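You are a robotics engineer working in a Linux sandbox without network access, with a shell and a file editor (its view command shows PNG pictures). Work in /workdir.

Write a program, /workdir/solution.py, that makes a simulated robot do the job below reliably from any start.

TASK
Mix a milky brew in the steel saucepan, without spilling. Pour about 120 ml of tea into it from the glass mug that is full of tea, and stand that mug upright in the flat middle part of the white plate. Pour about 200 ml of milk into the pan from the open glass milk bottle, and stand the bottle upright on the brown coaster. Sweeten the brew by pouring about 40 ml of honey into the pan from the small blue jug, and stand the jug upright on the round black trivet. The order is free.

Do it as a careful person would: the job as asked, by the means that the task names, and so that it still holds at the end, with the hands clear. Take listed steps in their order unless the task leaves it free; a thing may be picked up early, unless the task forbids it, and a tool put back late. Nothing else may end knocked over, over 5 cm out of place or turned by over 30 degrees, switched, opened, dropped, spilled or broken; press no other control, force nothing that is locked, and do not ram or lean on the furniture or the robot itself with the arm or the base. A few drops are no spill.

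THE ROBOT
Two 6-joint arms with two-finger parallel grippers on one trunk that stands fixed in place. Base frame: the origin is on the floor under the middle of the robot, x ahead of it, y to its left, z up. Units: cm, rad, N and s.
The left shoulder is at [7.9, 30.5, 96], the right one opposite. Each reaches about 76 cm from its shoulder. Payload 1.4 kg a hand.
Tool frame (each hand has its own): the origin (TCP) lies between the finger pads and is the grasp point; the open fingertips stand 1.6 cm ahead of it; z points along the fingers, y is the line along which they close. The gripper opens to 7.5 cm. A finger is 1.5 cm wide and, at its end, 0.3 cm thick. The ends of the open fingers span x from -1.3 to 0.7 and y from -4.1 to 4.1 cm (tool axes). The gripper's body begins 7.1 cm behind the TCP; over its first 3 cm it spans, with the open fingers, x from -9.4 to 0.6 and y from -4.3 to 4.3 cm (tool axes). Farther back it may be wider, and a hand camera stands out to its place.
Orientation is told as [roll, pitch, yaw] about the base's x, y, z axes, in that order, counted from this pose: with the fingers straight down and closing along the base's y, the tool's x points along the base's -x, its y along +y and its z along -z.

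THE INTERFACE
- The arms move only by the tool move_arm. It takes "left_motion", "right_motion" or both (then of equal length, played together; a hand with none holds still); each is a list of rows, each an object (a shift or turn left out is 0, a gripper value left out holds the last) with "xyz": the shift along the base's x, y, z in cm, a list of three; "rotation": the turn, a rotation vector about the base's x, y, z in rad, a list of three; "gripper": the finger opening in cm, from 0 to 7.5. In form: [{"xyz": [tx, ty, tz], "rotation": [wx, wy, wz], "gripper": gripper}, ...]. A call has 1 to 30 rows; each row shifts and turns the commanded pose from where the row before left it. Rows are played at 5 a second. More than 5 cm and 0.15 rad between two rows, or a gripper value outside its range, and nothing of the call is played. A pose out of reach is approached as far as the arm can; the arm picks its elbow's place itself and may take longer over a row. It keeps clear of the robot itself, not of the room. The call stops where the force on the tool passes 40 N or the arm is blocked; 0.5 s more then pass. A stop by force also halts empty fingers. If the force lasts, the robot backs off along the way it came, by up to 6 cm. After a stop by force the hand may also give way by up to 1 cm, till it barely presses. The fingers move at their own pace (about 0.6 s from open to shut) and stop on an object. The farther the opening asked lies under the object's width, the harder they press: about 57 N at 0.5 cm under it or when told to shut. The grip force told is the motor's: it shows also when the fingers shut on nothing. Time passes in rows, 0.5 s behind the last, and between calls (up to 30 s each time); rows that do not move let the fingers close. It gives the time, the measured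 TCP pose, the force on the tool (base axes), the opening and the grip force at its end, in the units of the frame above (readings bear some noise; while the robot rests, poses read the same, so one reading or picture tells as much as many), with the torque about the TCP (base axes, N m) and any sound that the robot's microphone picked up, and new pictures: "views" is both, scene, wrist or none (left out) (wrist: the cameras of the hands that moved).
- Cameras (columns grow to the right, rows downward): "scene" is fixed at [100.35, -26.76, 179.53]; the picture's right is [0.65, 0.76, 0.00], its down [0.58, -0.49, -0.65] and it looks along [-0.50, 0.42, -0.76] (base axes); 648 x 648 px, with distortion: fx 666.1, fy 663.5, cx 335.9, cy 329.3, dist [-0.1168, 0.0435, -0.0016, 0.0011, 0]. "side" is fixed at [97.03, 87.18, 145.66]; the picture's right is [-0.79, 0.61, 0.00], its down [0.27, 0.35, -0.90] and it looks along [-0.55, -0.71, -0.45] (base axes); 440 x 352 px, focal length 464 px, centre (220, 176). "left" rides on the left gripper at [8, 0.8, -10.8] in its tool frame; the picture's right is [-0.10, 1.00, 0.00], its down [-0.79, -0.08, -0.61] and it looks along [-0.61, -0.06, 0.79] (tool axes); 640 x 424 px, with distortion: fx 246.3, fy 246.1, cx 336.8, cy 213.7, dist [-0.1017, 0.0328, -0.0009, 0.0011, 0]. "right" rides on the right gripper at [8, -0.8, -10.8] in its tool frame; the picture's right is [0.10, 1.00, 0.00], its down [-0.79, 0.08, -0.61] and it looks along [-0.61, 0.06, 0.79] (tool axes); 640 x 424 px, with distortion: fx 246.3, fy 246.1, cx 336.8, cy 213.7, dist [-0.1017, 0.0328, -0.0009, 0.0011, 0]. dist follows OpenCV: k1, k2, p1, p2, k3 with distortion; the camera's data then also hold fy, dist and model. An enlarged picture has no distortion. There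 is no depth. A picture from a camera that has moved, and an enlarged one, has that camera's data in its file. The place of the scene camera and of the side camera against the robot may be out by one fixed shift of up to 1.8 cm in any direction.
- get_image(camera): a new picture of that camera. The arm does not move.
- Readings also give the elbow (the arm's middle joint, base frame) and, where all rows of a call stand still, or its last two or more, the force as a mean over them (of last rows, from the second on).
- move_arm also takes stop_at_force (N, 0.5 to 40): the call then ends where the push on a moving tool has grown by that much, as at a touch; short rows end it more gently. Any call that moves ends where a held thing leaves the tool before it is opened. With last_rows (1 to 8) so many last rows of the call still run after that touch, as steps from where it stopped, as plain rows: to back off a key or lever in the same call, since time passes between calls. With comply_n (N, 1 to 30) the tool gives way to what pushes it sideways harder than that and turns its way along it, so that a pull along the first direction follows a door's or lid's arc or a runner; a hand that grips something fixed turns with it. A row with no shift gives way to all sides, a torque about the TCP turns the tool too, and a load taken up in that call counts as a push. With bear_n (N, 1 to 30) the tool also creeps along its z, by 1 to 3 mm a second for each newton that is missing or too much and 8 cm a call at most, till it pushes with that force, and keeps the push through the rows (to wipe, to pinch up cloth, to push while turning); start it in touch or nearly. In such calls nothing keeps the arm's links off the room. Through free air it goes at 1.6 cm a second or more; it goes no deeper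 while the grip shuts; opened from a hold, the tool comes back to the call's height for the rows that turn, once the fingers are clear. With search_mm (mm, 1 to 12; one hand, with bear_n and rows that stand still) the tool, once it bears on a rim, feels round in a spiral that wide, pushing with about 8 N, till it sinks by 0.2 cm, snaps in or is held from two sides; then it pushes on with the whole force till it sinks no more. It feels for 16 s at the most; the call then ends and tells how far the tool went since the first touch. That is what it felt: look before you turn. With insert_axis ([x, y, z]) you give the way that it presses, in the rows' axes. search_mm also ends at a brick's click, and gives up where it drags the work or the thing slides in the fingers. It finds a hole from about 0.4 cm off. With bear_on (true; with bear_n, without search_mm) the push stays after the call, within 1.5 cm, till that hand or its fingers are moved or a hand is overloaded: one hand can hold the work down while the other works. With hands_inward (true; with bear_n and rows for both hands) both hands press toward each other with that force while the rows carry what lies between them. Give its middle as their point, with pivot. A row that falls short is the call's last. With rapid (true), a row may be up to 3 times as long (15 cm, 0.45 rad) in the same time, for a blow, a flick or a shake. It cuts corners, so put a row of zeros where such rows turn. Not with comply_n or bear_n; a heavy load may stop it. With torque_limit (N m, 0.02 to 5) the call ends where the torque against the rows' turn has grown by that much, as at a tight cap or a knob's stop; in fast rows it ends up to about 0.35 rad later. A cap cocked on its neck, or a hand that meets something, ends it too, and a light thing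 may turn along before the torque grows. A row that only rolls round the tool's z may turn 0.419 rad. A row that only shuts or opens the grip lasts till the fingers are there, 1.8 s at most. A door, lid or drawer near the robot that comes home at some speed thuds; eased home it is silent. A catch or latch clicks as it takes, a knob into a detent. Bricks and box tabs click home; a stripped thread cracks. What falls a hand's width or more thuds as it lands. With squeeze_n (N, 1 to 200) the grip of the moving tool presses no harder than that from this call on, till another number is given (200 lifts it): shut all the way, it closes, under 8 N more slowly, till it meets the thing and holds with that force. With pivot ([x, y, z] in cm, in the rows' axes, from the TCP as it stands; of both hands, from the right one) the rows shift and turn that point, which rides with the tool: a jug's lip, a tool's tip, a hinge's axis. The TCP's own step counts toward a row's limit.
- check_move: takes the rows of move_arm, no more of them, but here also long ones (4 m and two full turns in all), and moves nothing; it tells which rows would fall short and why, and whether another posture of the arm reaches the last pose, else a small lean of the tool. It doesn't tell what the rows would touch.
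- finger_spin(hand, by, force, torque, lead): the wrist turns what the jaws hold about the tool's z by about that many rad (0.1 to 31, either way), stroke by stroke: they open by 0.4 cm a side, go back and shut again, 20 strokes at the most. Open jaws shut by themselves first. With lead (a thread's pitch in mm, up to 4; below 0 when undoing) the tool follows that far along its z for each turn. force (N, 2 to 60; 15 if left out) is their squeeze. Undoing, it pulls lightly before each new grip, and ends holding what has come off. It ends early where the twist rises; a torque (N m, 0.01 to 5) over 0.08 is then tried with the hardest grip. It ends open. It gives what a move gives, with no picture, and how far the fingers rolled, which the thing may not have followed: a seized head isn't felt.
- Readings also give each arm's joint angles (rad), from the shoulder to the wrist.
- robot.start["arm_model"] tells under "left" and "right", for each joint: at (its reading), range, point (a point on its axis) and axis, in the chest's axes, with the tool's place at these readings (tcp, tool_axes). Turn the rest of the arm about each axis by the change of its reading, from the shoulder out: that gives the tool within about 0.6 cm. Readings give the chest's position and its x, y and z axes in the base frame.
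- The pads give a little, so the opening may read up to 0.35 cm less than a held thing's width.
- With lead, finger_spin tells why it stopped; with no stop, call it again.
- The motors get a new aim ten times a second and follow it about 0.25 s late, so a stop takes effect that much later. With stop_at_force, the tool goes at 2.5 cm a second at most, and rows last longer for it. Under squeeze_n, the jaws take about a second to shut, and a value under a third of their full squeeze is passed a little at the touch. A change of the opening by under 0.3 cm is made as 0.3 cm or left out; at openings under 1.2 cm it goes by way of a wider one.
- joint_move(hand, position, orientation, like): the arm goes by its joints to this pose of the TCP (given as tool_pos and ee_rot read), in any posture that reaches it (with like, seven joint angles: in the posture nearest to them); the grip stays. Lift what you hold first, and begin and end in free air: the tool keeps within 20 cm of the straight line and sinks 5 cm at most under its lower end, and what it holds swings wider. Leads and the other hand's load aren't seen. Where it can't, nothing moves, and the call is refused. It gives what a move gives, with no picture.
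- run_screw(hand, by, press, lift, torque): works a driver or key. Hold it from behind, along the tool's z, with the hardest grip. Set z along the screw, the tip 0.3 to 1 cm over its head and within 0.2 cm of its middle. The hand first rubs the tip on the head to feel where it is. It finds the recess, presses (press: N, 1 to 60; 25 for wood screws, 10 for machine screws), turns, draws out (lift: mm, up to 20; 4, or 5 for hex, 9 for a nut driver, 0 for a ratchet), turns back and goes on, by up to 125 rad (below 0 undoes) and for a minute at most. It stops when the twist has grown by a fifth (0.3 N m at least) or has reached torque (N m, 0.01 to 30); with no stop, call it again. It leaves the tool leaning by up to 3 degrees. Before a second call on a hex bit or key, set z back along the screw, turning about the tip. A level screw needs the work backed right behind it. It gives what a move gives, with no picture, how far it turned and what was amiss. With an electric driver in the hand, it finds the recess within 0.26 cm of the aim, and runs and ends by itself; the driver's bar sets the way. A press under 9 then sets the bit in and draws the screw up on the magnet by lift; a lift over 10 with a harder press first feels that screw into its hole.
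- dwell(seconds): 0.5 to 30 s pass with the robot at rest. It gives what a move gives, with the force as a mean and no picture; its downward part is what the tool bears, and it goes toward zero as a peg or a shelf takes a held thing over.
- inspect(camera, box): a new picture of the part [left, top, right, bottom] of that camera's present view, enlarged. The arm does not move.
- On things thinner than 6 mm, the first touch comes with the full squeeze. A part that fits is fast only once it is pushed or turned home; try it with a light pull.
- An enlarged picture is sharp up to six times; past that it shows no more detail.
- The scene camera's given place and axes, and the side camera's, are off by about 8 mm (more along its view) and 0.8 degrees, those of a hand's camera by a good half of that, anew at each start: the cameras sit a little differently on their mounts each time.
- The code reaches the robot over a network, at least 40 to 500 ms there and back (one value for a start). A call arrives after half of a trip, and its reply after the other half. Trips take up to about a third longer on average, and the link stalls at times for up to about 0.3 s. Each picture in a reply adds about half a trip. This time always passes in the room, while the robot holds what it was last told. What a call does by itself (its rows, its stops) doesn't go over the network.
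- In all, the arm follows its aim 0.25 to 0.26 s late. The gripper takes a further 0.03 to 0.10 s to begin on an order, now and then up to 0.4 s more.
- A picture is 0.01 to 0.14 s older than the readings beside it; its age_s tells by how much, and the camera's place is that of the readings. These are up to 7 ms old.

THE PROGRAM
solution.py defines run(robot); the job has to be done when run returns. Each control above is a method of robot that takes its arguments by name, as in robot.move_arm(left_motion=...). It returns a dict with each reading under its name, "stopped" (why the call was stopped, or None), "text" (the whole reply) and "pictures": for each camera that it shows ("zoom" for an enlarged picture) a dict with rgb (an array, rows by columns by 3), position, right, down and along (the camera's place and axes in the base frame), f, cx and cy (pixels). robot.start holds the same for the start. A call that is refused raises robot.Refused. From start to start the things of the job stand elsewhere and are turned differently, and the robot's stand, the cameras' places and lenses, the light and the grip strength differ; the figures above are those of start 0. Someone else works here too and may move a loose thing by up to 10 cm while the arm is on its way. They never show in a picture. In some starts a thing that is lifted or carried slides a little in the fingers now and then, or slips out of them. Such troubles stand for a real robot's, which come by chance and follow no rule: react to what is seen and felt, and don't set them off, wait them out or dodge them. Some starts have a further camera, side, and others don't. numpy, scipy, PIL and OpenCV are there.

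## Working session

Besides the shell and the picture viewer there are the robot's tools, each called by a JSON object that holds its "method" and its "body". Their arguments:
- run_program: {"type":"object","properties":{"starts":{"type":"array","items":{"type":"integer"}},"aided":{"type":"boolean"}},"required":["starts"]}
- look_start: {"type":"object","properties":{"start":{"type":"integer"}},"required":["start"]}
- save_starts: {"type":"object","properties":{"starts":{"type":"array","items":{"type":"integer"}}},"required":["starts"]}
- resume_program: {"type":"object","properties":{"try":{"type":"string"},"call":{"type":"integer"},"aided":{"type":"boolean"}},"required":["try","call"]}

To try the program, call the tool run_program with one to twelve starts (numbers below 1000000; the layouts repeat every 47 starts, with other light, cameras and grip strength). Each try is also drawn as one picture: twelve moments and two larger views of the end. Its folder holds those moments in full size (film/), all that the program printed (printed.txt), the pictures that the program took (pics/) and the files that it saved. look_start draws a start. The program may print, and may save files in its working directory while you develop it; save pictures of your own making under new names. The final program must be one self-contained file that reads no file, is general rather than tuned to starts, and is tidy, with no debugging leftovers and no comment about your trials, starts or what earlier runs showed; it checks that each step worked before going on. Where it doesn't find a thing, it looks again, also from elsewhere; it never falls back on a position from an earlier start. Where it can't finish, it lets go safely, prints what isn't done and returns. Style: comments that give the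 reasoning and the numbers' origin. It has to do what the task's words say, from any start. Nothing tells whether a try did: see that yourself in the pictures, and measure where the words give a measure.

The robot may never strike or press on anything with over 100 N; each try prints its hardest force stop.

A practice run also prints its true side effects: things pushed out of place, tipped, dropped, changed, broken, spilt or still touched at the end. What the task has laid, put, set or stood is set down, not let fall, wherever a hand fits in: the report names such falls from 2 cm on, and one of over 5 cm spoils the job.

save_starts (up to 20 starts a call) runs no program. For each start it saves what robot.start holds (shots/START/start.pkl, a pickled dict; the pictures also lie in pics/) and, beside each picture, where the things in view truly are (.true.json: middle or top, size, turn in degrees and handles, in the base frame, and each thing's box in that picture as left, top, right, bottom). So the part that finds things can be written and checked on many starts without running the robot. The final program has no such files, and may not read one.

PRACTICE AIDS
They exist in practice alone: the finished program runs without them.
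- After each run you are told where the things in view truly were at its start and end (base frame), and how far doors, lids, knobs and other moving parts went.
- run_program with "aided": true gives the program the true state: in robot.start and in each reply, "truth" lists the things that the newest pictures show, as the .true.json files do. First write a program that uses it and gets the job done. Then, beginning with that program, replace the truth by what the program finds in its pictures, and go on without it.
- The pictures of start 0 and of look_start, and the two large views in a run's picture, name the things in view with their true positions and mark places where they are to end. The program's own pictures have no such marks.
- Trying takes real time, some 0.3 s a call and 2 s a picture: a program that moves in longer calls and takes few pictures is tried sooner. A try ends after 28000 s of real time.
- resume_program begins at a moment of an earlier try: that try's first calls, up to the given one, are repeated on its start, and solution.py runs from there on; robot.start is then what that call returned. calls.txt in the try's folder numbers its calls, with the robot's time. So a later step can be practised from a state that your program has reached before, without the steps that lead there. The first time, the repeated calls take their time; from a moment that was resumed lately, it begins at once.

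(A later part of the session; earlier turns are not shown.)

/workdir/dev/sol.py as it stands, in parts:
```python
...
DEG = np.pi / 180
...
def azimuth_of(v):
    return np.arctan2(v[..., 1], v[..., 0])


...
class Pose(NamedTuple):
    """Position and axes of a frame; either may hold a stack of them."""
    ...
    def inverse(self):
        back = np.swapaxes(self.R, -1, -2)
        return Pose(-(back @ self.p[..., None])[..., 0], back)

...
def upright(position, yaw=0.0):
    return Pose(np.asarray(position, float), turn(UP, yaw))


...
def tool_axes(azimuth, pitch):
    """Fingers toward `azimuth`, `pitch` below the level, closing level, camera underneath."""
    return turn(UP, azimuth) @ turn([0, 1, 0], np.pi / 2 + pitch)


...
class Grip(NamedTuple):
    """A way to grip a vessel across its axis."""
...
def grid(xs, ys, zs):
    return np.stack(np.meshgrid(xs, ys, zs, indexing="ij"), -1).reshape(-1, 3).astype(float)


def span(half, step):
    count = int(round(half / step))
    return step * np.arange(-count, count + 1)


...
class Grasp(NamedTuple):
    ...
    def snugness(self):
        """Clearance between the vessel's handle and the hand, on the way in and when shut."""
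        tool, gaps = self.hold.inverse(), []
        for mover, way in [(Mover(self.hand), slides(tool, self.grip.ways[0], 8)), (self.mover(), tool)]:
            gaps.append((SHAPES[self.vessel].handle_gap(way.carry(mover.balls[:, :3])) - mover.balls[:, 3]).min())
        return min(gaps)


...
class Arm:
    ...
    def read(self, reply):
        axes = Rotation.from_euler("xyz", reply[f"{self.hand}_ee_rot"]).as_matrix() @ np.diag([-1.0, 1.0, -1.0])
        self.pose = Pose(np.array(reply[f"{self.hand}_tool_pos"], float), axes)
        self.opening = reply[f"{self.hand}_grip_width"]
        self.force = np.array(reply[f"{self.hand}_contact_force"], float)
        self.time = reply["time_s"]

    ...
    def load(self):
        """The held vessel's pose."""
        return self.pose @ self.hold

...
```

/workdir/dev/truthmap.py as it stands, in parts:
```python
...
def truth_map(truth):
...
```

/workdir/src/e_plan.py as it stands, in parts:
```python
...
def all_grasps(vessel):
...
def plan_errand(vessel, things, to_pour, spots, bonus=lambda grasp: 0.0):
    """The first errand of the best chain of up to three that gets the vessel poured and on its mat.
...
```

```bash
cd /workdir; cat src/f_robot.py src/g_cook.py; cat dev/t4.py dev/spy.py dev/common3.py dev/build.sh
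```

```text
# ---------------------------------------------------------------- driving the arms

LEVER = 17.0  # a turn of the hand counts as the way of a point this far from its axis, cm


def gap_between(a, b):
    """The shift and the turn (a rotation vector) that lead from pose `a` to pose `b`."""
    return b.p - a.p, turn_vector(b.R @ np.swapaxes(a.R, -1, -2))


class Arm:
    """One arm. Its joints are soft: a full bottle pulls the hand down by 6 cm. So each joint is
    commanded beyond its aim, by what the load will bend it and by a trim for its friction."""

    def __init__(self, robot, hand):
        self.robot, self.hand = robot, hand
        self.read(robot.start)
        self.aim = self.command = self.pose
        self.vessel = self.hold = None
        self.weight, self.centre = 0.0, np.zeros(3)  # the load that the command allows for (N, tool frame)
        self.trim = np.zeros(6)

    def read(self, reply):
        axes = Rotation.from_euler("xyz", reply[f"{self.hand}_ee_rot"]).as_matrix() @ np.diag([-1.0, 1.0, -1.0])
        self.pose = Pose(np.array(reply[f"{self.hand}_tool_pos"], float), axes)
        self.opening = reply[f"{self.hand}_grip_width"]
        self.force = np.array(reply[f"{self.hand}_contact_force"], float)
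        self.time = reply["time_s"]

    def mover(self):
        return Mover(self.hand, self.vessel, self.hold, self.opening)

    def load(self):
        """The held vessel's pose."""
        return self.pose @ self.hold

    def angles(self, tool):
        return joint_angles(self.hand, tool)

    def commands_for(self, path, weights):
        lead = self.trim - np.asarray(weights)[..., None] * sag(self.hand, path, self.centre)
        return tool_pose(self.hand, self.angles(path) + lead)

    def play(self, rows, **options):
        reply = self.robot.move_arm(**{f"{self.hand}_motion": rows}, **options)
        self.read(reply)
        if reply["stopped"]:
            # The command is now where the hand stood, and a load has pulled the hand down from there.
            self.aim, self.trim = self.pose, np.zeros(6)
            self.command = self.commands_for(self.pose, self.weight)
            raise Trouble(f"the {self.hand} arm was stopped: {reply['stopped']}")

    def step_through(self, commands):
        """Plays one row for each of the commands. The robot rounds rows, so that is done here
        already, and each row makes up for the rounding of the last."""
        rows = []
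        for command in zip(*chain(commands)):
            shift, twist = gap_between(self.command, Pose(*command))
            shift, twist = shift.round(2), twist.round(4)
            rows.append({"xyz": shift.tolist(), "rotation": twist.tolist()})
            self.command = Pose(self.command.p + shift, turn(twist) @ self.command.R)
        self.play(rows)

    def drive(self, commands, pace):
        """Takes the command along a path at up to `pace` cm a row, easing in and out of each call."""
        path = chain(self.command, commands)
        shifts, turns = gap_between(path.at(slice(-1)), path.at(slice(1, None)))
        steps = np.maximum(np.linalg.norm(shifts, axis=1), LEVER * np.linalg.norm(turns, axis=1)) + 1e-6
        run = np.r_[0, np.cumsum(steps)]
        axes_at = Slerp(run, Rotation.from_matrix(path.R))
        stops = np.linspace(0, run[-1], int(run[-1] / (26 * pace)) + 2)
        for begin, end in zip(stops, stops[1:]):
            count = int((end - begin) / pace) + 4
            speeds = np.minimum(np.minimum(np.arange(count), np.arange(count)[::-1]) + 0.5, 3)
            at = np.minimum(begin + (end - begin) * np.cumsum(speeds) / speeds.sum(), run[-1])
            self.step_through(Pose(np.stack([np.interp(at, run, column) for column in path.p.T], -1),
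                                   axes_at(at).as_matrix()))

    def go(self, path, pace=2.4, keep_trim=False):
        """Moves the hand along a path of poses. The trim only holds for the last direction."""
        path = chain(path)
        self.aim, self.trim = path.at(-1), self.trim * keep_trim
        self.drive(self.commands_for(path, self.weight), pace)

    def settle(self, within=0.2, tries=4):
        """Trims the command until the hand reads its aim. Friction takes under 2 degrees."""
        for _ in range(tries):
            shift, twist = gap_between(self.pose, self.aim)
            if max(np.linalg.norm(shift), LEVER * np.linalg.norm(twist) / 1.5) < within:
                return
            missing = self.angles(self.aim) - self.angles(self.pose)
            self.trim = np.clip(self.trim + 0.9 * missing, -2 * DEG, 2 * DEG)
            self.go(self.aim, 1.0, keep_trim=True)

    def borne(self):
        """The weight that bends the joints as they read now, give or take 0.7 N of friction."""
        give = sag(self.hand, self.pose, self.centre)
        return float(give @ (self.angles(self.pose) - self.angles(self.command)) / (give @ give))

    def grip(self, opening, **options):
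        self.play([{"gripper": float(opening)}, {}, {}, {}], **options)


# ---------------------------------------------------------------- looking

def thing_screens(name, pose):
    """Balls that hide what the thing hides."""
    balls = SHAPES[name].balls()
    return placed(balls + [0, 0, 0, 1.0] * (balls[:, 3:] == 0), pose)


class Eyes:
    """Takes pictures, with the cameras' errors mended and what hides things marked."""

    def __init__(self, robot, arms, things):
        self.robot, self.arms, self.things = robot, arms, things
        self.first = dict(robot.start["pictures"])
        self.fixed = [name for name in ("scene", "side") if name in self.first]
        self.mends = {name: upright(np.zeros(3)) for name in self.first}  # a hand's is in its tool frame
        self.whites = {name: worktop_tone(View(self.first[name])) for name in self.fixed}
        self.first_tools = {hand: arm.pose for hand, arm in arms.items()}

    def _view(self, camera, picture, about, moved=None):
        mend = self.mends[camera]
        if camera in self.arms:
            tool = self.arms[camera].pose
            mend = tool @ mend @ (moved or tool).inverse()
        view = View(picture, mend)
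        view.white = self.whites.get(camera, view.white)
        screens = [arm_screens(hand, arm.pose, arm.opening) for hand, arm in self.arms.items()]
        solid = dict(self.things, **{arm.vessel: arm.load() for arm in self.arms.values() if arm.vessel})
        screens += [thing_screens(name, pose) for name, pose in solid.items() if name != about and not SHAPES[name].flat]
        screens = np.vstack(screens)
        # A camera can't be hidden by its own housing and stalk.
        view.screens = screens[np.linalg.norm(screens[:, :3] - view.eye, axis=1) > screens[:, 3] + 2.5]
        return view

    def expected(self, camera, about=None):
        """The camera as it stands now, without taking a picture: to tell what it would see."""
        return self._view(camera, self.first[camera], about, self.first_tools.get(camera))

    def wide(self, camera, about=None):
        """A new picture. The thing `about` isn't counted as hiding anything."""
        return self._view(camera, self.robot.get_image(camera=camera)["pictures"][camera], about)

    def close(self, camera, name, pose, margin):
        """An enlarged picture of the thing at that pose, with `margin` cm round it."""
        view = self.expected(camera)
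        points = pose.carry(SHAPES[name].balls()[:, :3])
        points = (points + margin * np.vstack([np.eye(3), -np.eye(3)])[:, None]).reshape(-1, 3)
        reply = self.robot.inspect(camera=camera, box=view.box_round(points))
        return self._view(camera, reply["pictures"]["zoom"], name)


# ---------------------------------------------------------------- the job

SQUEEZE = 200.0


class Cook:
    def __init__(self, robot):
        self.robot, self.things = robot, {}
        self.arms = {hand: Arm(robot, hand) for hand in SIDE}
        self.eyes = Eyes(robot, self.arms, self.things)

    def fold(self, arm):
        """Takes the arm from its first pose to behind the worktop's edge. The fingers may stand
        close to the things, so they first go straight back at their own height."""
        out = hanging(arm.hand, SIDE[arm.hand] * azimuth_of(arm.pose.p - shoulder(arm.hand))).p
        arm.go(chain(Pose(np.r_[out[:2], arm.pose.p[2]], arm.pose.R), Pose(out, arm.pose.R)))
        arm.go(sweep(arm.hand, arm.aim, hanging(arm.hand, PARKED)))

    def calibrate(self, arm):
        view = self.eyes.wide(arm.hand)
        self.eyes.whites[arm.hand] = worktop_tone(view)
        view.screens = view.screens[:0]
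        self.eyes.mends[arm.hand], share = mount_error(view, arm.pose)

    def travel(self, arm, end):
        legs, room = arm.mover().route(arm.aim, end, without(self.things, arm.vessel))
        print("travel room", round(float(room), 1))  # DEV
        for leg in legs:
            arm.go(leg, 2.4 if arm.vessel is None else 1.6)

    def park(self, arm):
        self.travel(arm, lookout(arm.hand))
        arm.go(sweep(arm.hand, arm.aim, hanging(arm.hand, PARKED)))

    def take(self, grasp):
        arm, name, shape = self.arms[grasp.hand], grasp.vessel, SHAPES[grasp.vessel]
        stand = best_stand(grasp, self.things[name], self.things, [JOBS[name].mat])
        seen, mover = stand.pose, grasp.mover()
        offset = slides(mover.tool_for(seen), stand.way).at(0).p - mover.tool_for(seen).p
        self.travel(arm, mover.tool_for(seen).shifted(offset))
        arm.settle(0.4)
        for across, share in [(2.5, 0.8), (0.8, 0.4), (0.5, 0.0), (0.4, 0.0)]:
            view = self.eyes.wide(arm.hand, name)
            found, sure = locate(view, shape, seen, across, 0.07 if across > 1 else 0.03)
            keep("take", view, name, found)  # DEV
            seen = found @ upright(np.zeros(3), azimuth_of(found.R.T @ stand.pose.R[:, 0]))
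            print("seen", seen.p - stand.pose.p, seen.R[:2, 2] / DEG, round(sure, 2))  # DEV
            arm.go(mover.tool_for(seen).shifted(share * offset), 1.0, keep_trim=True)
            arm.settle()
        arm.grip(0, squeeze_n=SQUEEZE)
        arm.vessel, arm.hold = name, grasp.hold
        self.see_hold(arm)
        arm.weight, arm.centre = JOBS[name].weight(), arm.hold.carry(shape.centre[None])[0]
        arm.go(arm.aim, 0.8)
        print("borne", arm.borne())  # DEV
        arm.go(slides(arm.aim, stand.lift).at(slice(None, None, -1)), 0.8)
        print("borne", arm.borne())  # DEV
        self.see_hold(arm)
        del self.things[name]

    def see_hold(self, arm):
        view = self.eyes.wide(arm.hand, arm.vessel)
        found, sure = locate(view, SHAPES[arm.vessel], arm.load(), 0.8, 0.05)
        keep("hold", view, arm.vessel, found)  # DEV
        found = found @ upright(np.zeros(3), azimuth_of(found.R.T @ arm.load().R[:, 0]))
        print("hold", np.array(gap_between(arm.load(), found)) * [[1], [1 / DEG]], round(sure, 2))  # DEV
        arm.hold = arm.pose.inverse() @ found

    def put(self, arm, stand):
        name = arm.vessel
        way = slides(arm.mover().tool_for(stand.pose), stand.lift)
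        self.travel(arm, way.at(0))
        arm.settle(0.3)
        arm.go(way.at(-1).shifted(2.0 * UP), 0.8)
        arm.settle(0.3)
        for _ in range(4):
            arm.go(arm.aim.shifted(-1.6 * UP), 0.3, keep_trim=True)
            print("down", arm.aim.p, arm.pose.p, arm.borne())  # DEV
            if arm.pose.p[2] > arm.aim.p[2] + 1.2:
                break
        arm.weight = 0.0
        arm.go(arm.pose, 0.5)
        self.things[name] = upright(arm.load().p, azimuth_of(arm.load().R[:, 0]))
        arm.vessel = None
        arm.grip(OPEN)
        arm.go(slides(arm.aim, stand.way).at(slice(None, None, -1)), 1.0)
from sol import *
import json,sys,time
exec(open('truthmap.py').read())
np.set_printoptions(precision=1,suppress=True,linewidth=200)
def tm(s): return truth_map(json.load(open(f'../shots/{s}/pics/000_scene.true.json'))['things'])
def gs(g):
    t=g.hold.inverse();return f"{g.hand[0]} p{-np.degrees(np.arcsin(t.R[2,2])):.0f} h{-np.degrees(azimuth_of(t.R[:,2])):.0f}"
if __name__=='__main__':
  for s in eval(sys.argv[1]):
    T=tm(s);out=f'{s:2d}';t0=time.time()
    for v in sys.argv[2].split(','):
        todo=True;spots=T[v].p+grid([0],span(24,8),[0])
        for k in range(4):
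            e=plan_errand(v,T,todo,spots);st=best_stand(e.grasp,T[v],T)
            out+=f' | {v[0]} {e.worth:.1f} {gs(e.grasp)} t{st.worth:.1f}'
            if e.pours: P=plan_pour(e.grasp,T);out+=f' P{P.worth:.1f}';todo=False
            if e.rest_at is None: m=plan_on_mat(e.grasp,T);T[v]=m.pose;out+=f' M{m.worth:.1f}';break
            T[v]=e.rest_at
    print(out,f'{time.time()-t0:.0f}s',flush=True)


# ---- development wrapper
import pickle, sys, traceback
np.set_printoptions(precision=2, suppress=True, linewidth=220)
exec('''NAMES={'glass mug':'mug','steel saucepan':'pan','glass milk bottle':'bottle','milk jug':'jug','white plate':'plate','coaster':'coaster','trivet':'trivet'}''')
def truth_map(truth):
    T={}
    for t in truth or []:
        n=NAMES.get(t['name'])
        if not n or n in T: continue
        c=np.array(t.get('centre',t.get('top')),float);y=np.radians(t['yaw'])
        c=c-heading(y)*{'mug':1.2,'pan':9.2,'jug':1.85}.get(n,0);c[2]=t['foot_top_z'][0] if 'foot_top_z' in t else 90
        T[n]=upright(c,y)
    return T
LOG=[];OUT=[sys.stdout];VIEWS=[]
def say(*a): print(*a,file=OUT[0]);print(*a)
def jpg(rgb): return cv2.imencode('.jpg',rgb,[cv2.IMWRITE_JPEG_QUALITY,96,cv2.IMWRITE_JPEG_SAMPLING_FACTOR,cv2.IMWRITE_JPEG_SAMPLING_FACTOR_444])[1]
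def keep(tag,view,name=None,pose=None,**more):
    "log a view with a fitted pose"
    if not hasattr(view,'_jpg'): view._jpg=jpg(view.rgb)
    VIEWS.append(dict(tag=tag,call=len(LOG),jpg=view._jpg,cam=tuple(view.camera),focal=view.focal,centre=view.centre,dist=view.dist,white=view.white,
        screens=view.screens.astype(np.float32),name=name,pose=None if pose is None else tuple(pose),**more))
    return len(VIEWS)-1
class Spy:
    def __init__(s,robot): s._r=robot;s.start=robot.start;s.Refused=robot.Refused;s.truth=truth_map(robot.start.get('truth'));s.raw=robot.start.get('truth')
    def __getattr__(s,k):
        f=getattr(s._r,k)
        def g(**kw):
            r=f(**kw);s.last=r;LOG.append((k,kw,{a:b for a,b in r.items() if a!='pictures'}))
            if r.get('truth'): s.truth.update(truth_map(r['truth']));s.raw=r['truth']
            if k=='move_arm':
                h='left' if 'left_motion' in kw else 'right'
                print(f"   #{len(LOG)} t={r['time_s']} {h} n={len(kw[h+'_motion'])}",np.array(r[h+'_tool_pos']),'F',np.array(r[h+'_contact_force']),'w',r[h+'_grip_width'],r[h+'_grasp_force'],r['stopped'] or '',
                      *[f'{a}: {b}' for a,b in r.items() if not a.startswith(('left_','right_','chest')) and a not in('pictures','text','time_s','stopped','truth') and 'allow a turn' not in a])
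            return r
        return g
_run=globals().get('run')
def run(robot):
    OUT[0]=sys.stdout;sys.stdout=open('out.txt','w')
    try: (globals().get('main') or _run)(Spy(robot))
    except Exception: traceback.print_exc(file=sys.stdout);traceback.print_exc(file=OUT[0],limit=-3)
    pickle.dump((LOG,VIEWS),open('log.pkl','wb'));sys.stdout.close();sys.stdout=OUT[0]
def prep(robot):
    C=Cook(robot);C.things.update(robot.truth)
    for a in C.arms.values(): C.fold(a)
    robot.get_image(camera='scene');C.things.update(robot.truth);return C
def direct(C,v,pours=True,hand=None):
    G=[g for g in all_grasps(v) if hand in(None,g.hand)];t=np.array([best_stand(g,C.things[v],C.things).worth for g in G]);o=np.argsort(-t)[:10]
    return max([G[i] for i in o],key=lambda g:min(best_stand(g,C.things[v],C.things).worth,plan_pour(g,C.things).worth if pours else 9,plan_on_mat(g,C.things).worth))
def shots(C,a,tag,cams):
    for c in cams:
        if c in C.eyes.first:
            if c==a.hand: keep(tag,C.eyes.wide(c,a.vessel),a.vessel,a.load())
            else: keep(tag,C.eyes.close(c,a.vessel,a.load().shifted(-3*UP),7),a.vessel,a.load())
#!/bin/bash
cd /workdir/src; cat [a-g]_*.py > ../dev/sol.py; cat ../dev/sol.py "${@/#/../dev/}" > ../solution.py
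```

```bash
cd /workdir; cat src/d_vision.py
```

```text
# ---------------------------------------------------------------- pictures

class View:
    """A picture with its camera. `mend` corrects the camera's given pose."""

    def __init__(self, picture, mend=None):
        axes = np.array([picture["right"], picture["down"], picture["along"]], float).T
        self.camera = Pose(np.array(picture["position"], float), axes)
        if mend is not None:
            self.camera = mend @ self.camera
        self.eye = self.camera.p
        self.rgb = picture["rgb"]
        self.focal = np.array([picture["f"], picture.get("fy", picture["f"])])
        self.centre = np.array([picture["cx"], picture["cy"]]) - 0.5
        self.dist = picture.get("dist")
        self.size = np.array(self.rgb.shape[1::-1])
        self.screens = np.zeros((0, 4))  # balls (x, y, z, radius) that may hide things
        self.white = np.zeros(3)         # the tone that colours are counted from
        self._tones, self._edges = {}, {}

    def box_round(self, points):
        """The box, of the picture's own proportions and inside it, that holds the points."""
        pixels = self.project(points)
        low, high = np.maximum(pixels.min(0), 0), np.minimum(pixels.max(0), self.size)
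        half = self.size * np.clip(((high - low) / self.size).max(), 1 / 6, 1) / 2  # sharp up to six times
        middle = np.clip((low + high) / 2, half, self.size - half)
        return [int(v) for v in np.r_[middle - half, middle + half]]

    def project(self, points):
        d = (points - self.eye) @ self.camera.R
        xy = d[..., :2] / np.maximum(d[..., 2:], 1e-3)
        if self.dist is not None:
            k1, k2, p1, p2 = self.dist[:4]
            x, y = xy[..., 0], xy[..., 1]
            r2 = np.minimum(x * x + y * y, 4)
            gain = 1 + k1 * r2 + k2 * r2 * r2
            xy = np.stack([x * gain + 2 * p1 * x * y + p2 * (r2 + 2 * x * x),
                           y * gain + p1 * (r2 + 2 * y * y) + 2 * p2 * x * y], -1)
        return xy * self.focal + self.centre

    def scale(self, point):
        """Pixels to the cm at that point."""
        return self.focal[0] / max((point - self.eye) @ self.camera.R[:, 2], 1)

    def frames(self, pixels):
        return ((pixels > 2) & (pixels < self.size - 3)).all(-1)

    def sees(self, points):
        return self.frames(self.project(points)) & (sight_gap(self.eye, points, self.screens) > 0)

    def tone(self, blur):
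        """The smoothed picture in log units, where shade and colour cast are mere offsets."""
        blur = round(blur * 4) / 4
        if blur not in self._tones:
            self._tones[blur] = cv2.GaussianBlur(np.log(self.rgb.astype(np.float32) + 15), (0, 0), blur)
        return self._tones[blur]

    def colour(self, points, blur=1.0):
        """Brightness, redness (against blue) and greenness at the points, counted from `white`."""
        tone = sample(self.tone(blur), self.project(points)) - self.white
        return tone @ np.array([[1 / 3, 1, -0.5], [1 / 3, 0, 1], [1 / 3, -1, -0.5]])

    def edges(self, blur):
        """Per pixel (cos, sin) of twice the edge normal's angle, times the edge's distinctness.
        Summed along an outline, edges that follow it add up and clutter cancels."""
        blur = round(blur * 2) / 2
        if blur not in self._edges:
            fine = max(0.75, blur / 2)
            gy, gx = (fine * slope for slope in np.gradient(self.tone(fine), axis=(0, 1)))
            xx, yy, xy = (gx * gx).sum(-1), (gy * gy).sum(-1), (gx * gy).sum(-1)
            field = np.dstack([xx - yy, 2 * xy]) / (xx + yy + FAINT ** 2)[..., None]
            self._edges[blur] = cv2.GaussianBlur(field, (0, 0), max(0.5, 0.7 * blur))
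        return self._edges[blur]

    def normals(self, points, tangents):
        """The pixels of an outline, and its normals there."""
        pixels = self.project(points)
        along = unit(self.project(points + 0.02 * tangents) - pixels)
        return pixels, along[..., ::-1] * [1, -1]

    def edge_profile(self, pixels, normals, offsets, blur):
        """How distinct (0 to 1) an edge is at each offset along each normal."""
        step = offsets[1] - offsets[0]
        across = np.r_[offsets[0] - step, offsets, offsets[-1] + step][:, None] * normals[:, None, None]
        along = np.array([-2, 0, 2])[:, None, None] * blur * (normals[:, ::-1] * [-1, 1])[:, None, None]
        grid = pixels[:, None, None] + along + across
        tone = sample(self.tone(blur), grid).mean(1)
        slope = np.linalg.norm(tone[:, 2:] - tone[:, :-2], axis=-1) / (2 * step) * blur
        return slope ** 2 / (slope ** 2 + FAINT ** 2) * self.frames(grid[:, 1, 1:-1])


FAINT = 0.045  # slope of the tone (per blur width) that counts as half an edge; grain stays below it


def sample(image, pixels):
    flat = pixels.reshape(-1, 2).astype(np.float32)
    padded = np.resize(flat, (len(flat) // 1024 + 1, 1024, 2))
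    values = cv2.remap(image, padded, None, cv2.INTER_LINEAR, borderMode=cv2.BORDER_REPLICATE)
    return values.reshape(-1, image.shape[2])[:len(flat)].reshape(pixels.shape[:-1] + image.shape[2:])


def sight_gap(eye, points, balls):
    """By how much the lines of sight to the points miss the balls (..., n, 4)."""
    rays, to_balls = points - eye, balls[..., :3] - eye
    length = np.linalg.norm(rays, axis=-1, keepdims=True)
    along = (rays / length) @ np.swapaxes(to_balls, -1, -2)
    nearest = np.clip(along, 0, length)
    miss = np.sqrt(np.maximum((to_balls ** 2).sum(-1)[..., None, :] - 2 * along * nearest + nearest ** 2, 0))
    return (miss - balls[..., None, :, 3]).min(-1, initial=99.0)


def seen_outline(view, shape, pose, **parts):
    """The shape's outline as the view would show it, in the base frame."""
    points, tangents = shape.outline((view.eye - pose.p) @ pose.R, **parts)
    return pose.carry(points), tangents @ pose.R.T


def match(view, points, tangents, shifts, slack):
    """How well the outline follows edges at each shift, allowing it to be `slack` cm off."""
    _, normals = view.normals(points, tangents)
    double = np.c_[normals[:, 0] ** 2 - normals[:, 1] ** 2, 2 * normals[:, 0] * normals[:, 1]]
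    pixels = view.project(points + shifts[:, None])
    field = sample(view.edges(np.clip(slack * view.scale(points.mean(0)), 1, 10)), pixels)
    return ((field * double).sum(-1) * view.frames(pixels)).mean(-1)


def fit(view, shape, pose, spread, reach):
    """Draws the shape's outline onto the picture's edges, from at most `reach` cm off.
    `spread` is how far the pose may be wrong (three shifts, three turns).
    Gives the pose and the share of its visible outline that lies on edges."""
    middle = np.array([0, 0, shape.height / 2])
    stiffness, moved = 1 / (np.array(spread, float) + 1e-5) ** 2, np.zeros(6)
    scale = view.scale(pose.carry(middle)[0])
    for width in np.geomspace(reach * scale / 2, min(reach * scale / 2, max(0.05 * scale, 1.25)), 7):
        points, tangents = seen_outline(view, shape, pose)
        seen = view.sees(points)
        if seen.sum() < max(10, 0.2 * len(seen)):
            return pose, 0.0
        points, centre = points[seen], pose.carry(middle)[0]
        pixels, normals = view.normals(points, tangents[seen])
        slopes = np.stack([((view.project(points + 0.01 * e) - pixels) * normals).sum(1) / 0.01 for e in np.eye(3)], -1)
        slopes = np.hstack([slopes, np.cross(points - centre, slopes)])
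        blur = float(np.clip(width / 3, 0.75, 3))
        offsets = np.arange(-3 * width, 3 * width + 1e-6, max(0.6 * blur, width / 8))
        profile, step = view.edge_profile(pixels, normals, offsets, blur), np.zeros(6)
        # Each point is drawn to the mean of the edges near it, the harder the more distinct they are.
        for narrowing in np.linspace(1, 0.58, 8):
            window = np.exp(-0.5 * ((offsets - (slopes @ step)[:, None]) / (width * narrowing)) ** 2)
            mass = (profile * window).sum(1)
            aims = (profile * window) @ offsets / (mass + 1e-9)
            weights = mass / (mass + 0.15 * window.sum(1) + 1e-9) / (2 * width ** 2)
            step = np.linalg.solve(slopes.T @ (weights[:, None] * slopes) + np.diag(stiffness),
                                   slopes.T @ (weights * aims) - stiffness * moved)
        moved += step
        R = turn(step[3:]) @ pose.R
        pose = Pose(centre + step[:3] - R @ middle, R)
    return pose, float(np.mean([np.interp(at, offsets, row) for at, row in zip(slopes @ step, profile)]))


def grid(xs, ys, zs):
    return np.stack(np.meshgrid(xs, ys, zs, indexing="ij"), -1).reshape(-1, 3).astype(float)


def span(half, step):
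    count = int(round(half / step))
    return step * np.arange(-count, count + 1)


def peaks(shifts, scores, count, apart):
    """Indices of the best scores, no two of them closer than `apart`."""
    scores, found = scores.copy(), []
    while len(found) < count and np.isfinite(scores.max()):
        found.append(scores.argmax())
        scores[np.linalg.norm(shifts - shifts[found[-1]], axis=1) < apart] = -np.inf
    return found


def likeness(view, shape, points):
    """How well (0 to 1) the colour at each point suits the shape."""
    usual, spread = shape.colour
    off = (((view.colour(points, 1.5) - usual) / spread) ** 2).sum(-1)
    return view.frames(view.project(points)) / (1 + (off / 4) ** 2)


def judge(view, shape, pose):
    """How sure it is that the thing is there: outline (up to 1) and colour (up to 0.4)."""
    points, tangents = seen_outline(view, shape, pose, handle=not shape.glass)
    patch = pose.carry(shape.patch)
    seen, plain = view.sees(points), view.sees(patch)
    if seen.mean() < 0.25:
        return 0.0
    edges = match(view, points[seen], tangents[seen], np.zeros((1, 3)), 0.06)[0]
    return float(edges + 0.4 * (likeness(view, shape, patch[plain]).mean() if plain.any() else 0.5))


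def shown(view, shape, pose):
    """The share of the thing's outline that nothing hides."""
    return view.sees(seen_outline(view, shape, pose)[0]).mean()


def handle_scores(view, shape, pose, turns):
    """How well the handle lies on edges with the thing turned by each of `turns` about its axis."""
    scores = np.zeros(len(turns))
    core = np.array([(0, 0, z, shape.radius(z)) for z in np.arange(2, shape.height - 1)])
    for i, angle in enumerate(turns):
        turned = pose @ upright(np.zeros(3), angle)
        points, tangents = seen_outline(view, shape, turned, body=False)
        seen = view.sees(points)
        if shape.glass:  # before the glass itself, its streaks would pass for a handle
            seen &= sight_gap(view.eye, view.eye + 2 * (points - view.eye), placed(core, pose)) > 0.1
        if seen.any():
            scores[i] = match(view, points[seen], tangents[seen], np.zeros((1, 3)), 0.15)[0] * seen.sum() / 40
        if not shape.glass:
            scores[i] += 0.4 * likeness(view, shape, turned.carry(np.insert(shape.handle[5:15], 1, 0, axis=1))).mean()
    return scores


def all_round(shape):
    """Turns about the axis that move the handle's end by 0.3 cm each."""
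    return np.arange(0, 2 * np.pi, 0.3 / shape.handle[:, 0].max())


def face_handle(view, shape, pose):
    """The pose turned about its axis so that its handle lies on edges."""
    if shape.handle is None:
        return pose
    turns = all_round(shape)
    return pose @ upright(np.zeros(3), turns[handle_scores(view, shape, pose, turns).argmax()])


def candidates(view, shape, tiles, shifts, slack, count, others=None):
    """The likeliest poses of the thing, best first. Each of the poses `tiles` is tried at all
    `shifts`, which must be small enough to leave the outline much the same.
    Places that one of the things `others` takes up are left out."""
    places, scores, axes = [], [], []
    for tile in tiles:
        patch = tile.carry(shape.patch)
        # Some of the patch may be hidden, so its better half counts.
        colours = np.sort(likeness(view, shape, patch + shifts[:, None]))[:, len(patch) // 2:].mean(-1)
        likely = colours >= 0.4 * colours.max() + 1e-3
        for name, pose in (others or {}).items():
            likely &= np.linalg.norm((tile.p + shifts - pose.p)[:, :2], axis=1) > SHAPES[name].width + shape.width - 3
        if likely.any():
            points, tangents = seen_outline(view, shape, tile, handle=False)
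            seen = view.sees(points) | (len(tiles) > 1)
            if seen.any():
                scores.append(match(view, points[seen], tangents[seen], shifts[likely], slack) + 0.3 * colours[likely])
                places.append(tile.p + shifts[likely])
                axes += [tile.R] * likely.sum()
    if not places:
        return []
    places, scores = np.vstack(places), np.concatenate(scores)
    return [Pose(places[i], axes[i]) for i in peaks(places, scores, count, 4 * slack)]


def locate(view, shape, guess, across, tilt=0.07, others=None, roam=0.0, turned=False):
    """Finds the thing near a guess that is up to `across` cm and about `tilt` rad off. It may also
    have been moved `roam` cm over the worktop, or `turned`. Gives its pose and judge's verdict."""
    sight = middle_of(shape, guess) - view.eye
    distance, along = np.linalg.norm(sight), unit(sight)
    side = unit(np.cross(along, view.camera.R[:, 1]))
    across = max(across, 3.0 * (roam > 0))
    step = max(0.15, across / 10)
    shifts = grid(span(across, step), span(across, step), span(min(across, 0.1 * distance), 0.05 * distance))
    shifts = shifts @ np.array([side, np.cross(along, side), along])
    tiles = [guess.shifted(by) for by in grid(span(roam, 5), span(roam, 5), [0]) if np.hypot(*by[:2]) < roam + 3]
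    best = guess, 0.0
    for pose in candidates(view, shape, tiles, shifts, 0.8 * step, 3 + 2 * (roam > 0), others):
        pose = face_handle(view, shape, pose) if turned else pose
        pose, _ = fit(view, shape, pose, [min(across, 1.0)] * 3 + [tilt, tilt, 0.15], 0.15 + 1.2 * step + 3 * tilt)
        best = max(best, (pose, judge(view, shape, pose)), key=lambda pair: pair[1])
    return best


def middle_of(shape, pose):
    return pose.p + pose.R[..., 2] * shape.height / 2


def stood(view, shape, pose, height):
    """The seen pose made upright and slid along the line of sight to the height it stands at."""
    sight = middle_of(shape, pose) - view.eye
    middle = view.eye + sight * (height + shape.height / 2 - view.eye[2]) / sight[2]
    return upright(np.r_[middle[:2], height], azimuth_of(pose.R[:, 0]))


def resect(view, seen, things):
    """Where a hand's camera truly is among the things, from the directions in which it saw them.
    Gives the turn that mends its axes, and the shift from its given place to that among the things."""
    bearings = unit(np.array([middle_of(SHAPES[name], pose) - view.eye for name, pose in seen.items()]))
    places = np.array([middle_of(SHAPES[name], things[name]) - view.eye for name in seen])

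    def misfit(x):  # in units of what each may be off: bearings 0.4 deg, the hand 4 deg, the map 3 cm, height 0.5 cm
        off = (bearings @ turn(x[:3]).T - unit(places - x[3:])) / 0.007
        return np.r_[off.ravel(), x[:3] / 0.07, x[3:] / [3.0, 3.0, 0.5]]

    x = least_squares(misfit, np.zeros(6), loss="cauchy", f_scale=1.5, x_scale=[0.02] * 3 + [1] * 3).x
    return turn(x[:3]), x[3:]


def worktop_tone(view):
    """The median tone of the worktop, which is mostly bare."""
    points = grid(np.arange(42, 80, 2.0), np.arange(-40, 50, 2.0), [COUNTER])
    return np.median(sample(view.tone(1), view.project(points[view.sees(points)])), 0)


class Fingers:
    """The outline of the open fingers as their hand's camera sees it (tool frame)."""
    height = 0.0
    LOWER_EDGE = spline([(0.7, 3.98, 1.22), (0.7, 4.19, -0.08), (0.7, 4.55, -1.78), (0.7, 5.31, -3.58), (0.7, 6.0, -5.28)], 22)
    UPPER_EDGE = spline([(-0.68, 3.75, 1.22), (-1.83, 3.75, -0.08), (-2.79, 3.75, -1.38), (-3.57, 3.75, -2.58)], 14)

    def outline(self, eye):
        edges = [edge * [1, side, 1] for edge in (self.LOWER_EDGE, self.UPPER_EDGE) for side in (-1, 1)]
        return np.vstack(edges), unit(np.vstack([np.gradient(edge, axis=0) for edge in edges]))


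def mount_error(view, tool):
    """The correction (tool frame) that makes the hand's camera see the fingers where they are."""
    shifts = grid(*[span(1.5, 0.1)] * 3)
    scores = match(view, *seen_outline(view, Fingers(), tool), shifts, 0.08) - 0.02 * (shifts ** 2).sum(1)
    seen, share = fit(view, Fingers(), tool.shifted(shifts[scores.argmax()]), [0.4] * 3 + [0.005] * 3, 0.15)
    return seen.inverse() @ tool, share
```

```bash
kill -- -$(cat /tmp/bash_jobs.1000/8a5926737559/pid); cd /workdir/dev; cat ed.py; export OMP_NUM_THREADS=1 OPENBLAS_NUM_THREADS=1; cat > t11.py <<'E'
from sol import *
import json,sys,time
exec(open('truthmap.py').read())
np.set_printoptions(precision=2,suppress=True,linewidth=200)
def tm(s): return truth_map(json.load(open(f'../shots/{s}/pics/000_scene.true.json'))['things'])
for s in range(47):
    T=tm(s);j=T['jug'];print(s,j.p[:2].round(),int(np.degrees(azimuth_of(j.R[:,0]))),T['pan'].p[:2].round(),T['trivet'].p[:2].round(),end=' | ' if s%2==0 else '\n')
print()
for h in (5.7,6.0,6.3,6.6):
  for short in (0,0.5):
    for pitch in (12,18,26):
        row=[]
        for handle in (50,60,75,90,105,120):
            g=Grip(h,short,(pitch,),(handle,),((7,0.0),),(90,))
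            tool = Pose(np.array([-short, 0, h]), tool_axes(0, pitch * DEG))
            row.append(Grasp('left','jug',g,tool.inverse() @ upright(np.zeros(3), handle * DEG)).snugness())
        print(h,short,pitch,np.array(row))
E
python3 t11.py
```

```text
def edit(path,*pairs):
    path='/workdir/src/'+path if '/' not in path else path
    s=open(path).read()
    for p in pairs:
        if len(p)==2:
            assert s.count(p[0])==1,(path,p[0],s.count(p[0]));s=s.replace(*p)
        else:
            a=s.index(p[0]);b=s.index(p[1],a) if p[1] else len(s);s=s[:a]+p[2]+s[b:]
    open(path,'w').write(s)
0 [39. 21.] 63 [57. 25.] [70.  2.] | 1 [39. -9.] -98 [57.  5.] [ 77. -12.]
2 [40. 16.] 78 [57. 15.] [70. -8.] | 3 [34. 25.] 73 [52. 25.] [65.  2.]
4 [45. 29.] 115 [62. 30.] [75.  7.] | 5 [42.  7.] -109 [57. 15.] [70. -8.]
6 [40. 19.] 105 [57. 25.] [70.  2.] | 7 [41. 11.] 80 [57. 15.] [70. -8.]
8 [ 38. -11.] 70 [57. -5.] [ 70. -28.] | 9 [39. 24.] 92 [57. 30.] [70.  7.]
10 [40. 13.] 115 [57. 15.] [70. -8.] | 11 [43. 32.] -81 [62. 30.] [75.  7.]
12 [43. 22.] -89 [62. 25.] [75.  2.] | 13 [40. 26.] 78 [57. 25.] [70.  2.]
14 [43. 21.] -76 [62. 20.] [75. -3.] | 15 [42. 17.] -109 [57. 25.] [70.  2.]
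16 [42. 12.] -109 [57. 20.] [70. -3.] | 17 [41. -6.] -101 [57. -5.] [ 70. -28.]
18 [46. 20.] -103 [62. 20.] [75. -3.] | 19 [40. 20.] 69 [57. 25.] [70.  2.]
20 [42.  7.] -109 [57. 15.] [70. -8.] | 21 [39. 25.] -83 [57. 25.] [70.  2.]
22 [42. 17.] -109 [57. 25.] [70.  2.] | 23 [42. -3.] -109 [57.  5.] [ 70. -18.]
24 [39. 19.] 92 [57. 20.] [70. -3.] | 25 [ 42. -13.] -109 [57. -5.] [ 70. -28.]
26 [42. 22.] -85 [57. 25.] [70.  2.] | 27 [39. 27.] 100 [57. 25.] [70.  2.]
28 [ 33. -17.] -2 [ 52. -10.] [ 65. -33.] | 29 [42.  7.] -109 [57. 15.] [70. -8.]
30 [42. 22.] -109 [57. 30.] [70.  7.] | 31 [42. 22.] -109 [57. 30.] [70.  7.]
32 [42.  7.] -109 [57. 15.] [70. -8.] | 33 [41. 30.] -116 [57. 30.] [70.  7.]
34 [41. 29.] -85 [57. 25.] [70.  2.] | 35 [44. 26.] 89 [62. 30.] [75.  7.]
36 [38.  8.] 0 [57. 15.] [70. -8.] | 37 [42. 13.] -86 [57. 15.] [70. -8.]
38 [40. 18.] 92 [57. 15.] [70. -8.] | 39 [ 37. -18.] -109 [ 52. -10.] [ 72. -25.]
40 [42. 17.] -109 [57. 25.] [70.  2.] | 41 [42. 12.] -109 [57. 20.] [77.  1.]
42 [41.  6.] -84 [57.  5.] [ 70. -18.] | 43 [39. 25.] 78 [57. 30.] [70.  7.]
44 [43. 26.] -71 [62. 25.] [75.  2.] | 45 [42. 20.] -169 [57. 25.] [70.  2.]
46 [40. -8.] -102 [57. -5.] [ 70. -28.] | 
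5.7 0 12 [ 1.5   1.02  0.48 -0.21 -0.48 -0.81]
5.7 0 18 [ 1.41  0.94  0.41 -0.45 -0.4  -0.88]
5.7 0 26 [ 1.31  0.88  0.09 -0.57 -0.71 -1.03]
5.7 0.5 12 [ 1.9   1.39  0.71  0.26 -0.48 -0.58]
5.7 0.5 18 [ 1.79  1.29  0.66 -0.02 -0.56 -0.56]
5.7 0.5 26 [ 1.67  1.19  0.54 -0.37 -0.46 -0.7 ]
6.0 0 12 [ 1.35  0.82  0.19 -0.26 -0.64 -0.71]
6.0 0 18 [ 1.24  0.73  0.18 -0.5  -0.64 -0.73]
6.0 0 26 [ 1.12  0.64  0.08 -0.6  -0.78 -1.09]
6.0 0.5 12 [ 1.77  1.24  0.49  0.1  -0.74 -0.65]
6.0 0.5 18 [ 1.65  1.12  0.41 -0.04 -0.69 -0.85]
6.0 0.5 26 [ 1.51  1.    0.36 -0.38 -0.53 -0.78]
6.3 0 12 [ 1.22  0.67 -0.07 -0.21 -0.46 -0.92]
6.3 0 18 [ 1.1   0.55 -0.11 -0.39 -0.53 -0.81]
6.3 0 26 [ 0.96  0.43 -0.07 -0.44 -0.54 -0.81]
6.3 0.5 12 [ 1.6   1.12  0.3  -0.21 -0.6  -0.86]
6.3 0.5 18 [ 1.54  0.99  0.2  -0.17 -0.52 -0.79]
6.3 0.5 26 [ 1.38  0.84  0.1  -0.29 -0.42 -0.54]
6.6 0 12 [ 1.1   0.58 -0.27 -0.46 -0.47 -0.66]
6.6 0 18 [ 1.01  0.44 -0.37 -0.33 -0.49 -0.73]
6.6 0 26 [ 0.84  0.28 -0.37 -0.41 -0.49 -0.7 ]
6.6 0.5 12 [ 1.35  1.    0.2  -0.51 -0.43 -0.67]
6.6 0.5 18 [ 1.44  0.9   0.05 -0.47 -0.56 -0.49]
6.6 0.5 26 [ 1.29  0.73 -0.1  -0.4  -0.58 -0.75]
```

```bash
cd /workdir/dev; cat > t12.py <<'E'
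import json,numpy as np,cv2
from collections import defaultdict
D=defaultdict(list)
for s in range(60):
    seen=set()
    for t in json.load(open(f'../shots/{s}/pics/000_scene.true.json'))['things']:
        n=t['name']+('2' if t['name'] in seen else '');seen.add(t['name'])
        D[n].append(list(t.get('centre',t.get('top')))+list(t.get('size',[0,0,0]))[:3])
for n,v in D.items():
    v=np.array([x+[0]*(6-len(x)) for x in v]);print(f'{n:22s}',len(v),'x',v[:,0].min().round(),v[:,0].max().round(),'y',v[:,1].min().round(),v[:,1].max().round(),'size',np.median(v[:,3:],0))
ims=[cv2.resize(cv2.imread(f'../shots/{s}/pics/000_scene.png'),(432,432),interpolation=cv2.INTER_AREA) for s in (1,4,8,14,25,41)]
cv2.imwrite('../viz/m.png',np.vstack([np.hstack(ims[:3]),np.hstack(ims[3:])]))
E
python3 t12.py
```

```text
glass mug              60 x 46.0 56.0 y -29.0 11.0 size [10.4  8.  12.1]
steel saucepan         60 x 52.0 62.0 y -19.0 21.0 size [37.2 18.8 12.4]
white plate            60 x 39.0 54.0 y -54.0 -6.0 size [10. 10.  0.]
glass milk bottle      60 x 40.0 68.0 y 9.0 62.0 size [ 7.2  7.2 18.8]
coaster                60 x 35.0 52.0 y 9.0 62.0 size [8. 8. 0.]
milk jug               60 x 34.0 45.0 y -20.0 31.0 size [11.5  7.5 10. ]
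trivet                 60 x 65.0 77.0 y -33.0 7.0 size [11.6 11.6  0. ]
teaspoon               58 x 40.0 50.0 y -75.0 -35.0 size [14.   2.9  1.4]
white plate2           60 x 39.0 54.0 y -54.0 -6.0 size [20.  20.   1.9]
coaster2               60 x 35.0 52.0 y 9.0 62.0 size [10.  10.   0.6]
tea cupboard drawer    53 x 54.0 64.0 y -58.0 -32.0 size [0. 0. 0.]
top drawer unit drawer 55 x 54.0 64.0 y -5.0 30.0 size [0. 0. 0.]
tea strainer           56 x 62.0 72.0 y -60.0 -20.0 size [18.4  6.5  4.7]
second drawer unit drawer 42 x 59.0 64.0 y 5.0 30.0 size [0. 0. 0.]
ginger slice           20 x 68.0 70.0 y -54.0 -44.0 size [3.1 2.6 0.4]
ginger slice2          18 x 68.0 68.0 y -54.0 -49.0 size [3.4 2.3 0.3]
cooktop plus key       11 x 63.0 68.0 y 33.0 58.0 size [0. 0. 0.]
cooktop minus key      8 x 63.0 68.0 y 38.0 53.0 size [0. 0. 0.]
trivet2                9 x 70.0 70.0 y -28.0 -8.0 size [17.  17.   1.8]
pan cupboard drawer    7 x 54.0 59.0 y 52.0 58.0 size [0. 0. 0.]
cooktop power key      2 x 63.0 63.0 y 51.0 51.0 size [0. 0. 0.]
```

View /workdir/viz/m.png

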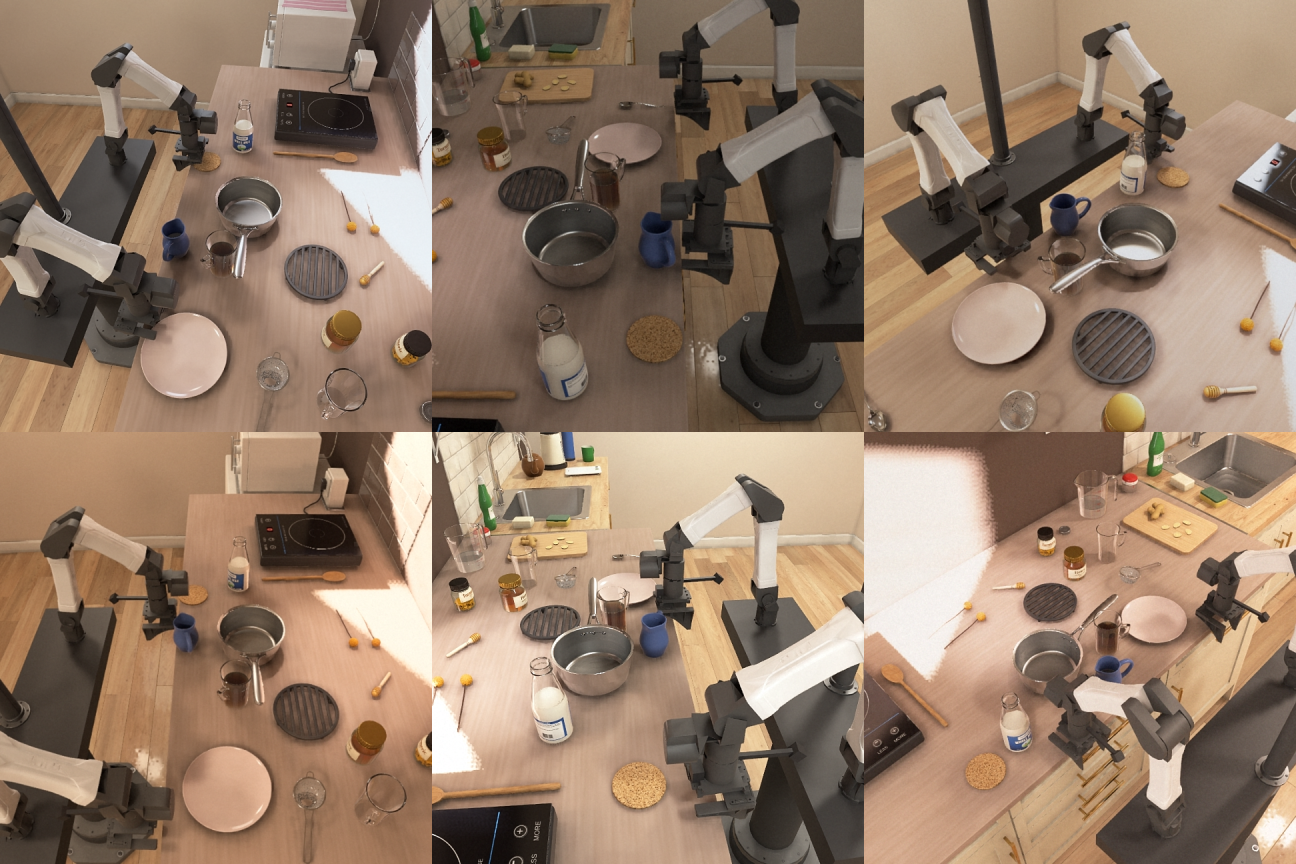

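```bash
cd /workdir/dev; export OMP_NUM_THREADS=1 OPENBLAS_NUM_THREADS=1; ./build.sh; cat > t13.py <<'E'
from t4 import *
import cProfile,pstats
T=tm(2)
for v in ('jug','mug','bottle'):
    pr=cProfile.Profile();pr.enable()
    e=plan_errand(v,T,True,T[v].p+grid([0],span(24,8),[0]))
    pr.disable();import io;s=io.StringIO();pstats.Stats(pr,stream=s).sort_stats('cumtime').print_stats(14);print(v,len(all_grasps(v)));print('\n'.join(l[:45]+l.split('/')[-1][-40:] for l in s.getvalue().split('\n')[7:21]))
E
python3 t13.py
```

```text
jug 72
      216    0.012    0.000   10.205    0.047sol.py:921(rate_stands)
     1402    0.064    0.000   10.168    0.007sol.py:817(clearance)
     3738    1.095    0.000    7.799    0.002sol.py:797(things_gap)
    21996    0.332    0.000    6.510    0.000sol.py:298(gap)
      144    0.002    0.000    5.606    0.039sol.py:931(best_stand)
       72    0.002    0.000    5.195    0.072sol.py:943(plan_on_mat)
     7620    1.406    0.000    3.830    0.001sol.py:286(handle_gap)
    54514    2.788    0.000    2.788    0.000ethod 'reduce' of 'numpy.ufunc' objects}
    21996    2.129    0.000    2.379    0.000sol.py:294(body_gap)
     8122    0.006    0.000    1.901    0.000method 'sum' of 'numpy.ndarray' objects}
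     8122    0.003    0.000    1.895    0.000_methods.py:49(_sum)
     1402    0.428    0.000    1.893    0.001sol.py:163(posture)
       72    0.016    0.000    0.916    0.013sol.py:988(plan_pour)

mug 40
       40    0.055    0.001    4.206    0.105sol.py:988(plan_pour)
     1304    0.037    0.000    3.504    0.003sol.py:817(clearance)
     3752    0.296    0.000    2.522    0.001sol.py:797(things_gap)
    22272    0.141    0.000    2.146    0.000sol.py:298(gap)
     7584    0.479    0.000    1.213    0.000sol.py:286(handle_gap)
       80    0.001    0.000    0.968    0.012sol.py:931(best_stand)
       80    0.003    0.000    0.962    0.012sol.py:921(rate_stands)
    57770    0.873    0.000    0.873    0.000ethod 'reduce' of 'numpy.ufunc' objects}
    22272    0.669    0.000    0.809    0.000sol.py:294(body_gap)
     1304    0.172    0.000    0.773    0.001sol.py:163(posture)
       40    0.001    0.000    0.722    0.018sol.py:943(plan_on_mat)
      984    0.016    0.000    0.627    0.001sol.py:840(overload)
     8568    0.005    0.000    0.614    0.000method 'sum' of 'numpy.ndarray' objects}

bottle 216
     1326    0.030    0.000    2.059    0.002sol.py:817(clearance)
      222    0.003    0.000    1.431    0.006sol.py:931(best_stand)
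      222    0.007    0.000    1.413    0.006sol.py:921(rate_stands)
        6    0.014    0.002    1.389    0.231sol.py:988(plan_pour)
     3534    0.172    0.000    1.372    0.000sol.py:797(things_gap)
    20538    0.112    0.000    1.142    0.000sol.py:298(gap)
    11034    0.233    0.000    0.547    0.000sol.py:286(handle_gap)
     1326    0.109    0.000    0.528    0.000sol.py:163(posture)
    20538    0.372    0.000    0.484    0.000sol.py:294(body_gap)
    57920    0.375    0.000    0.375    0.000ethod 'reduce' of 'numpy.ufunc' objects}
     1140    0.004    0.000    0.347    0.000sol.py:812(__init__)
    11040    0.005    0.000    0.251    0.000method 'sum' of 'numpy.ndarray' objects}
      480    0.001    0.000    0.250    0.001sol.py:890(mover)
```

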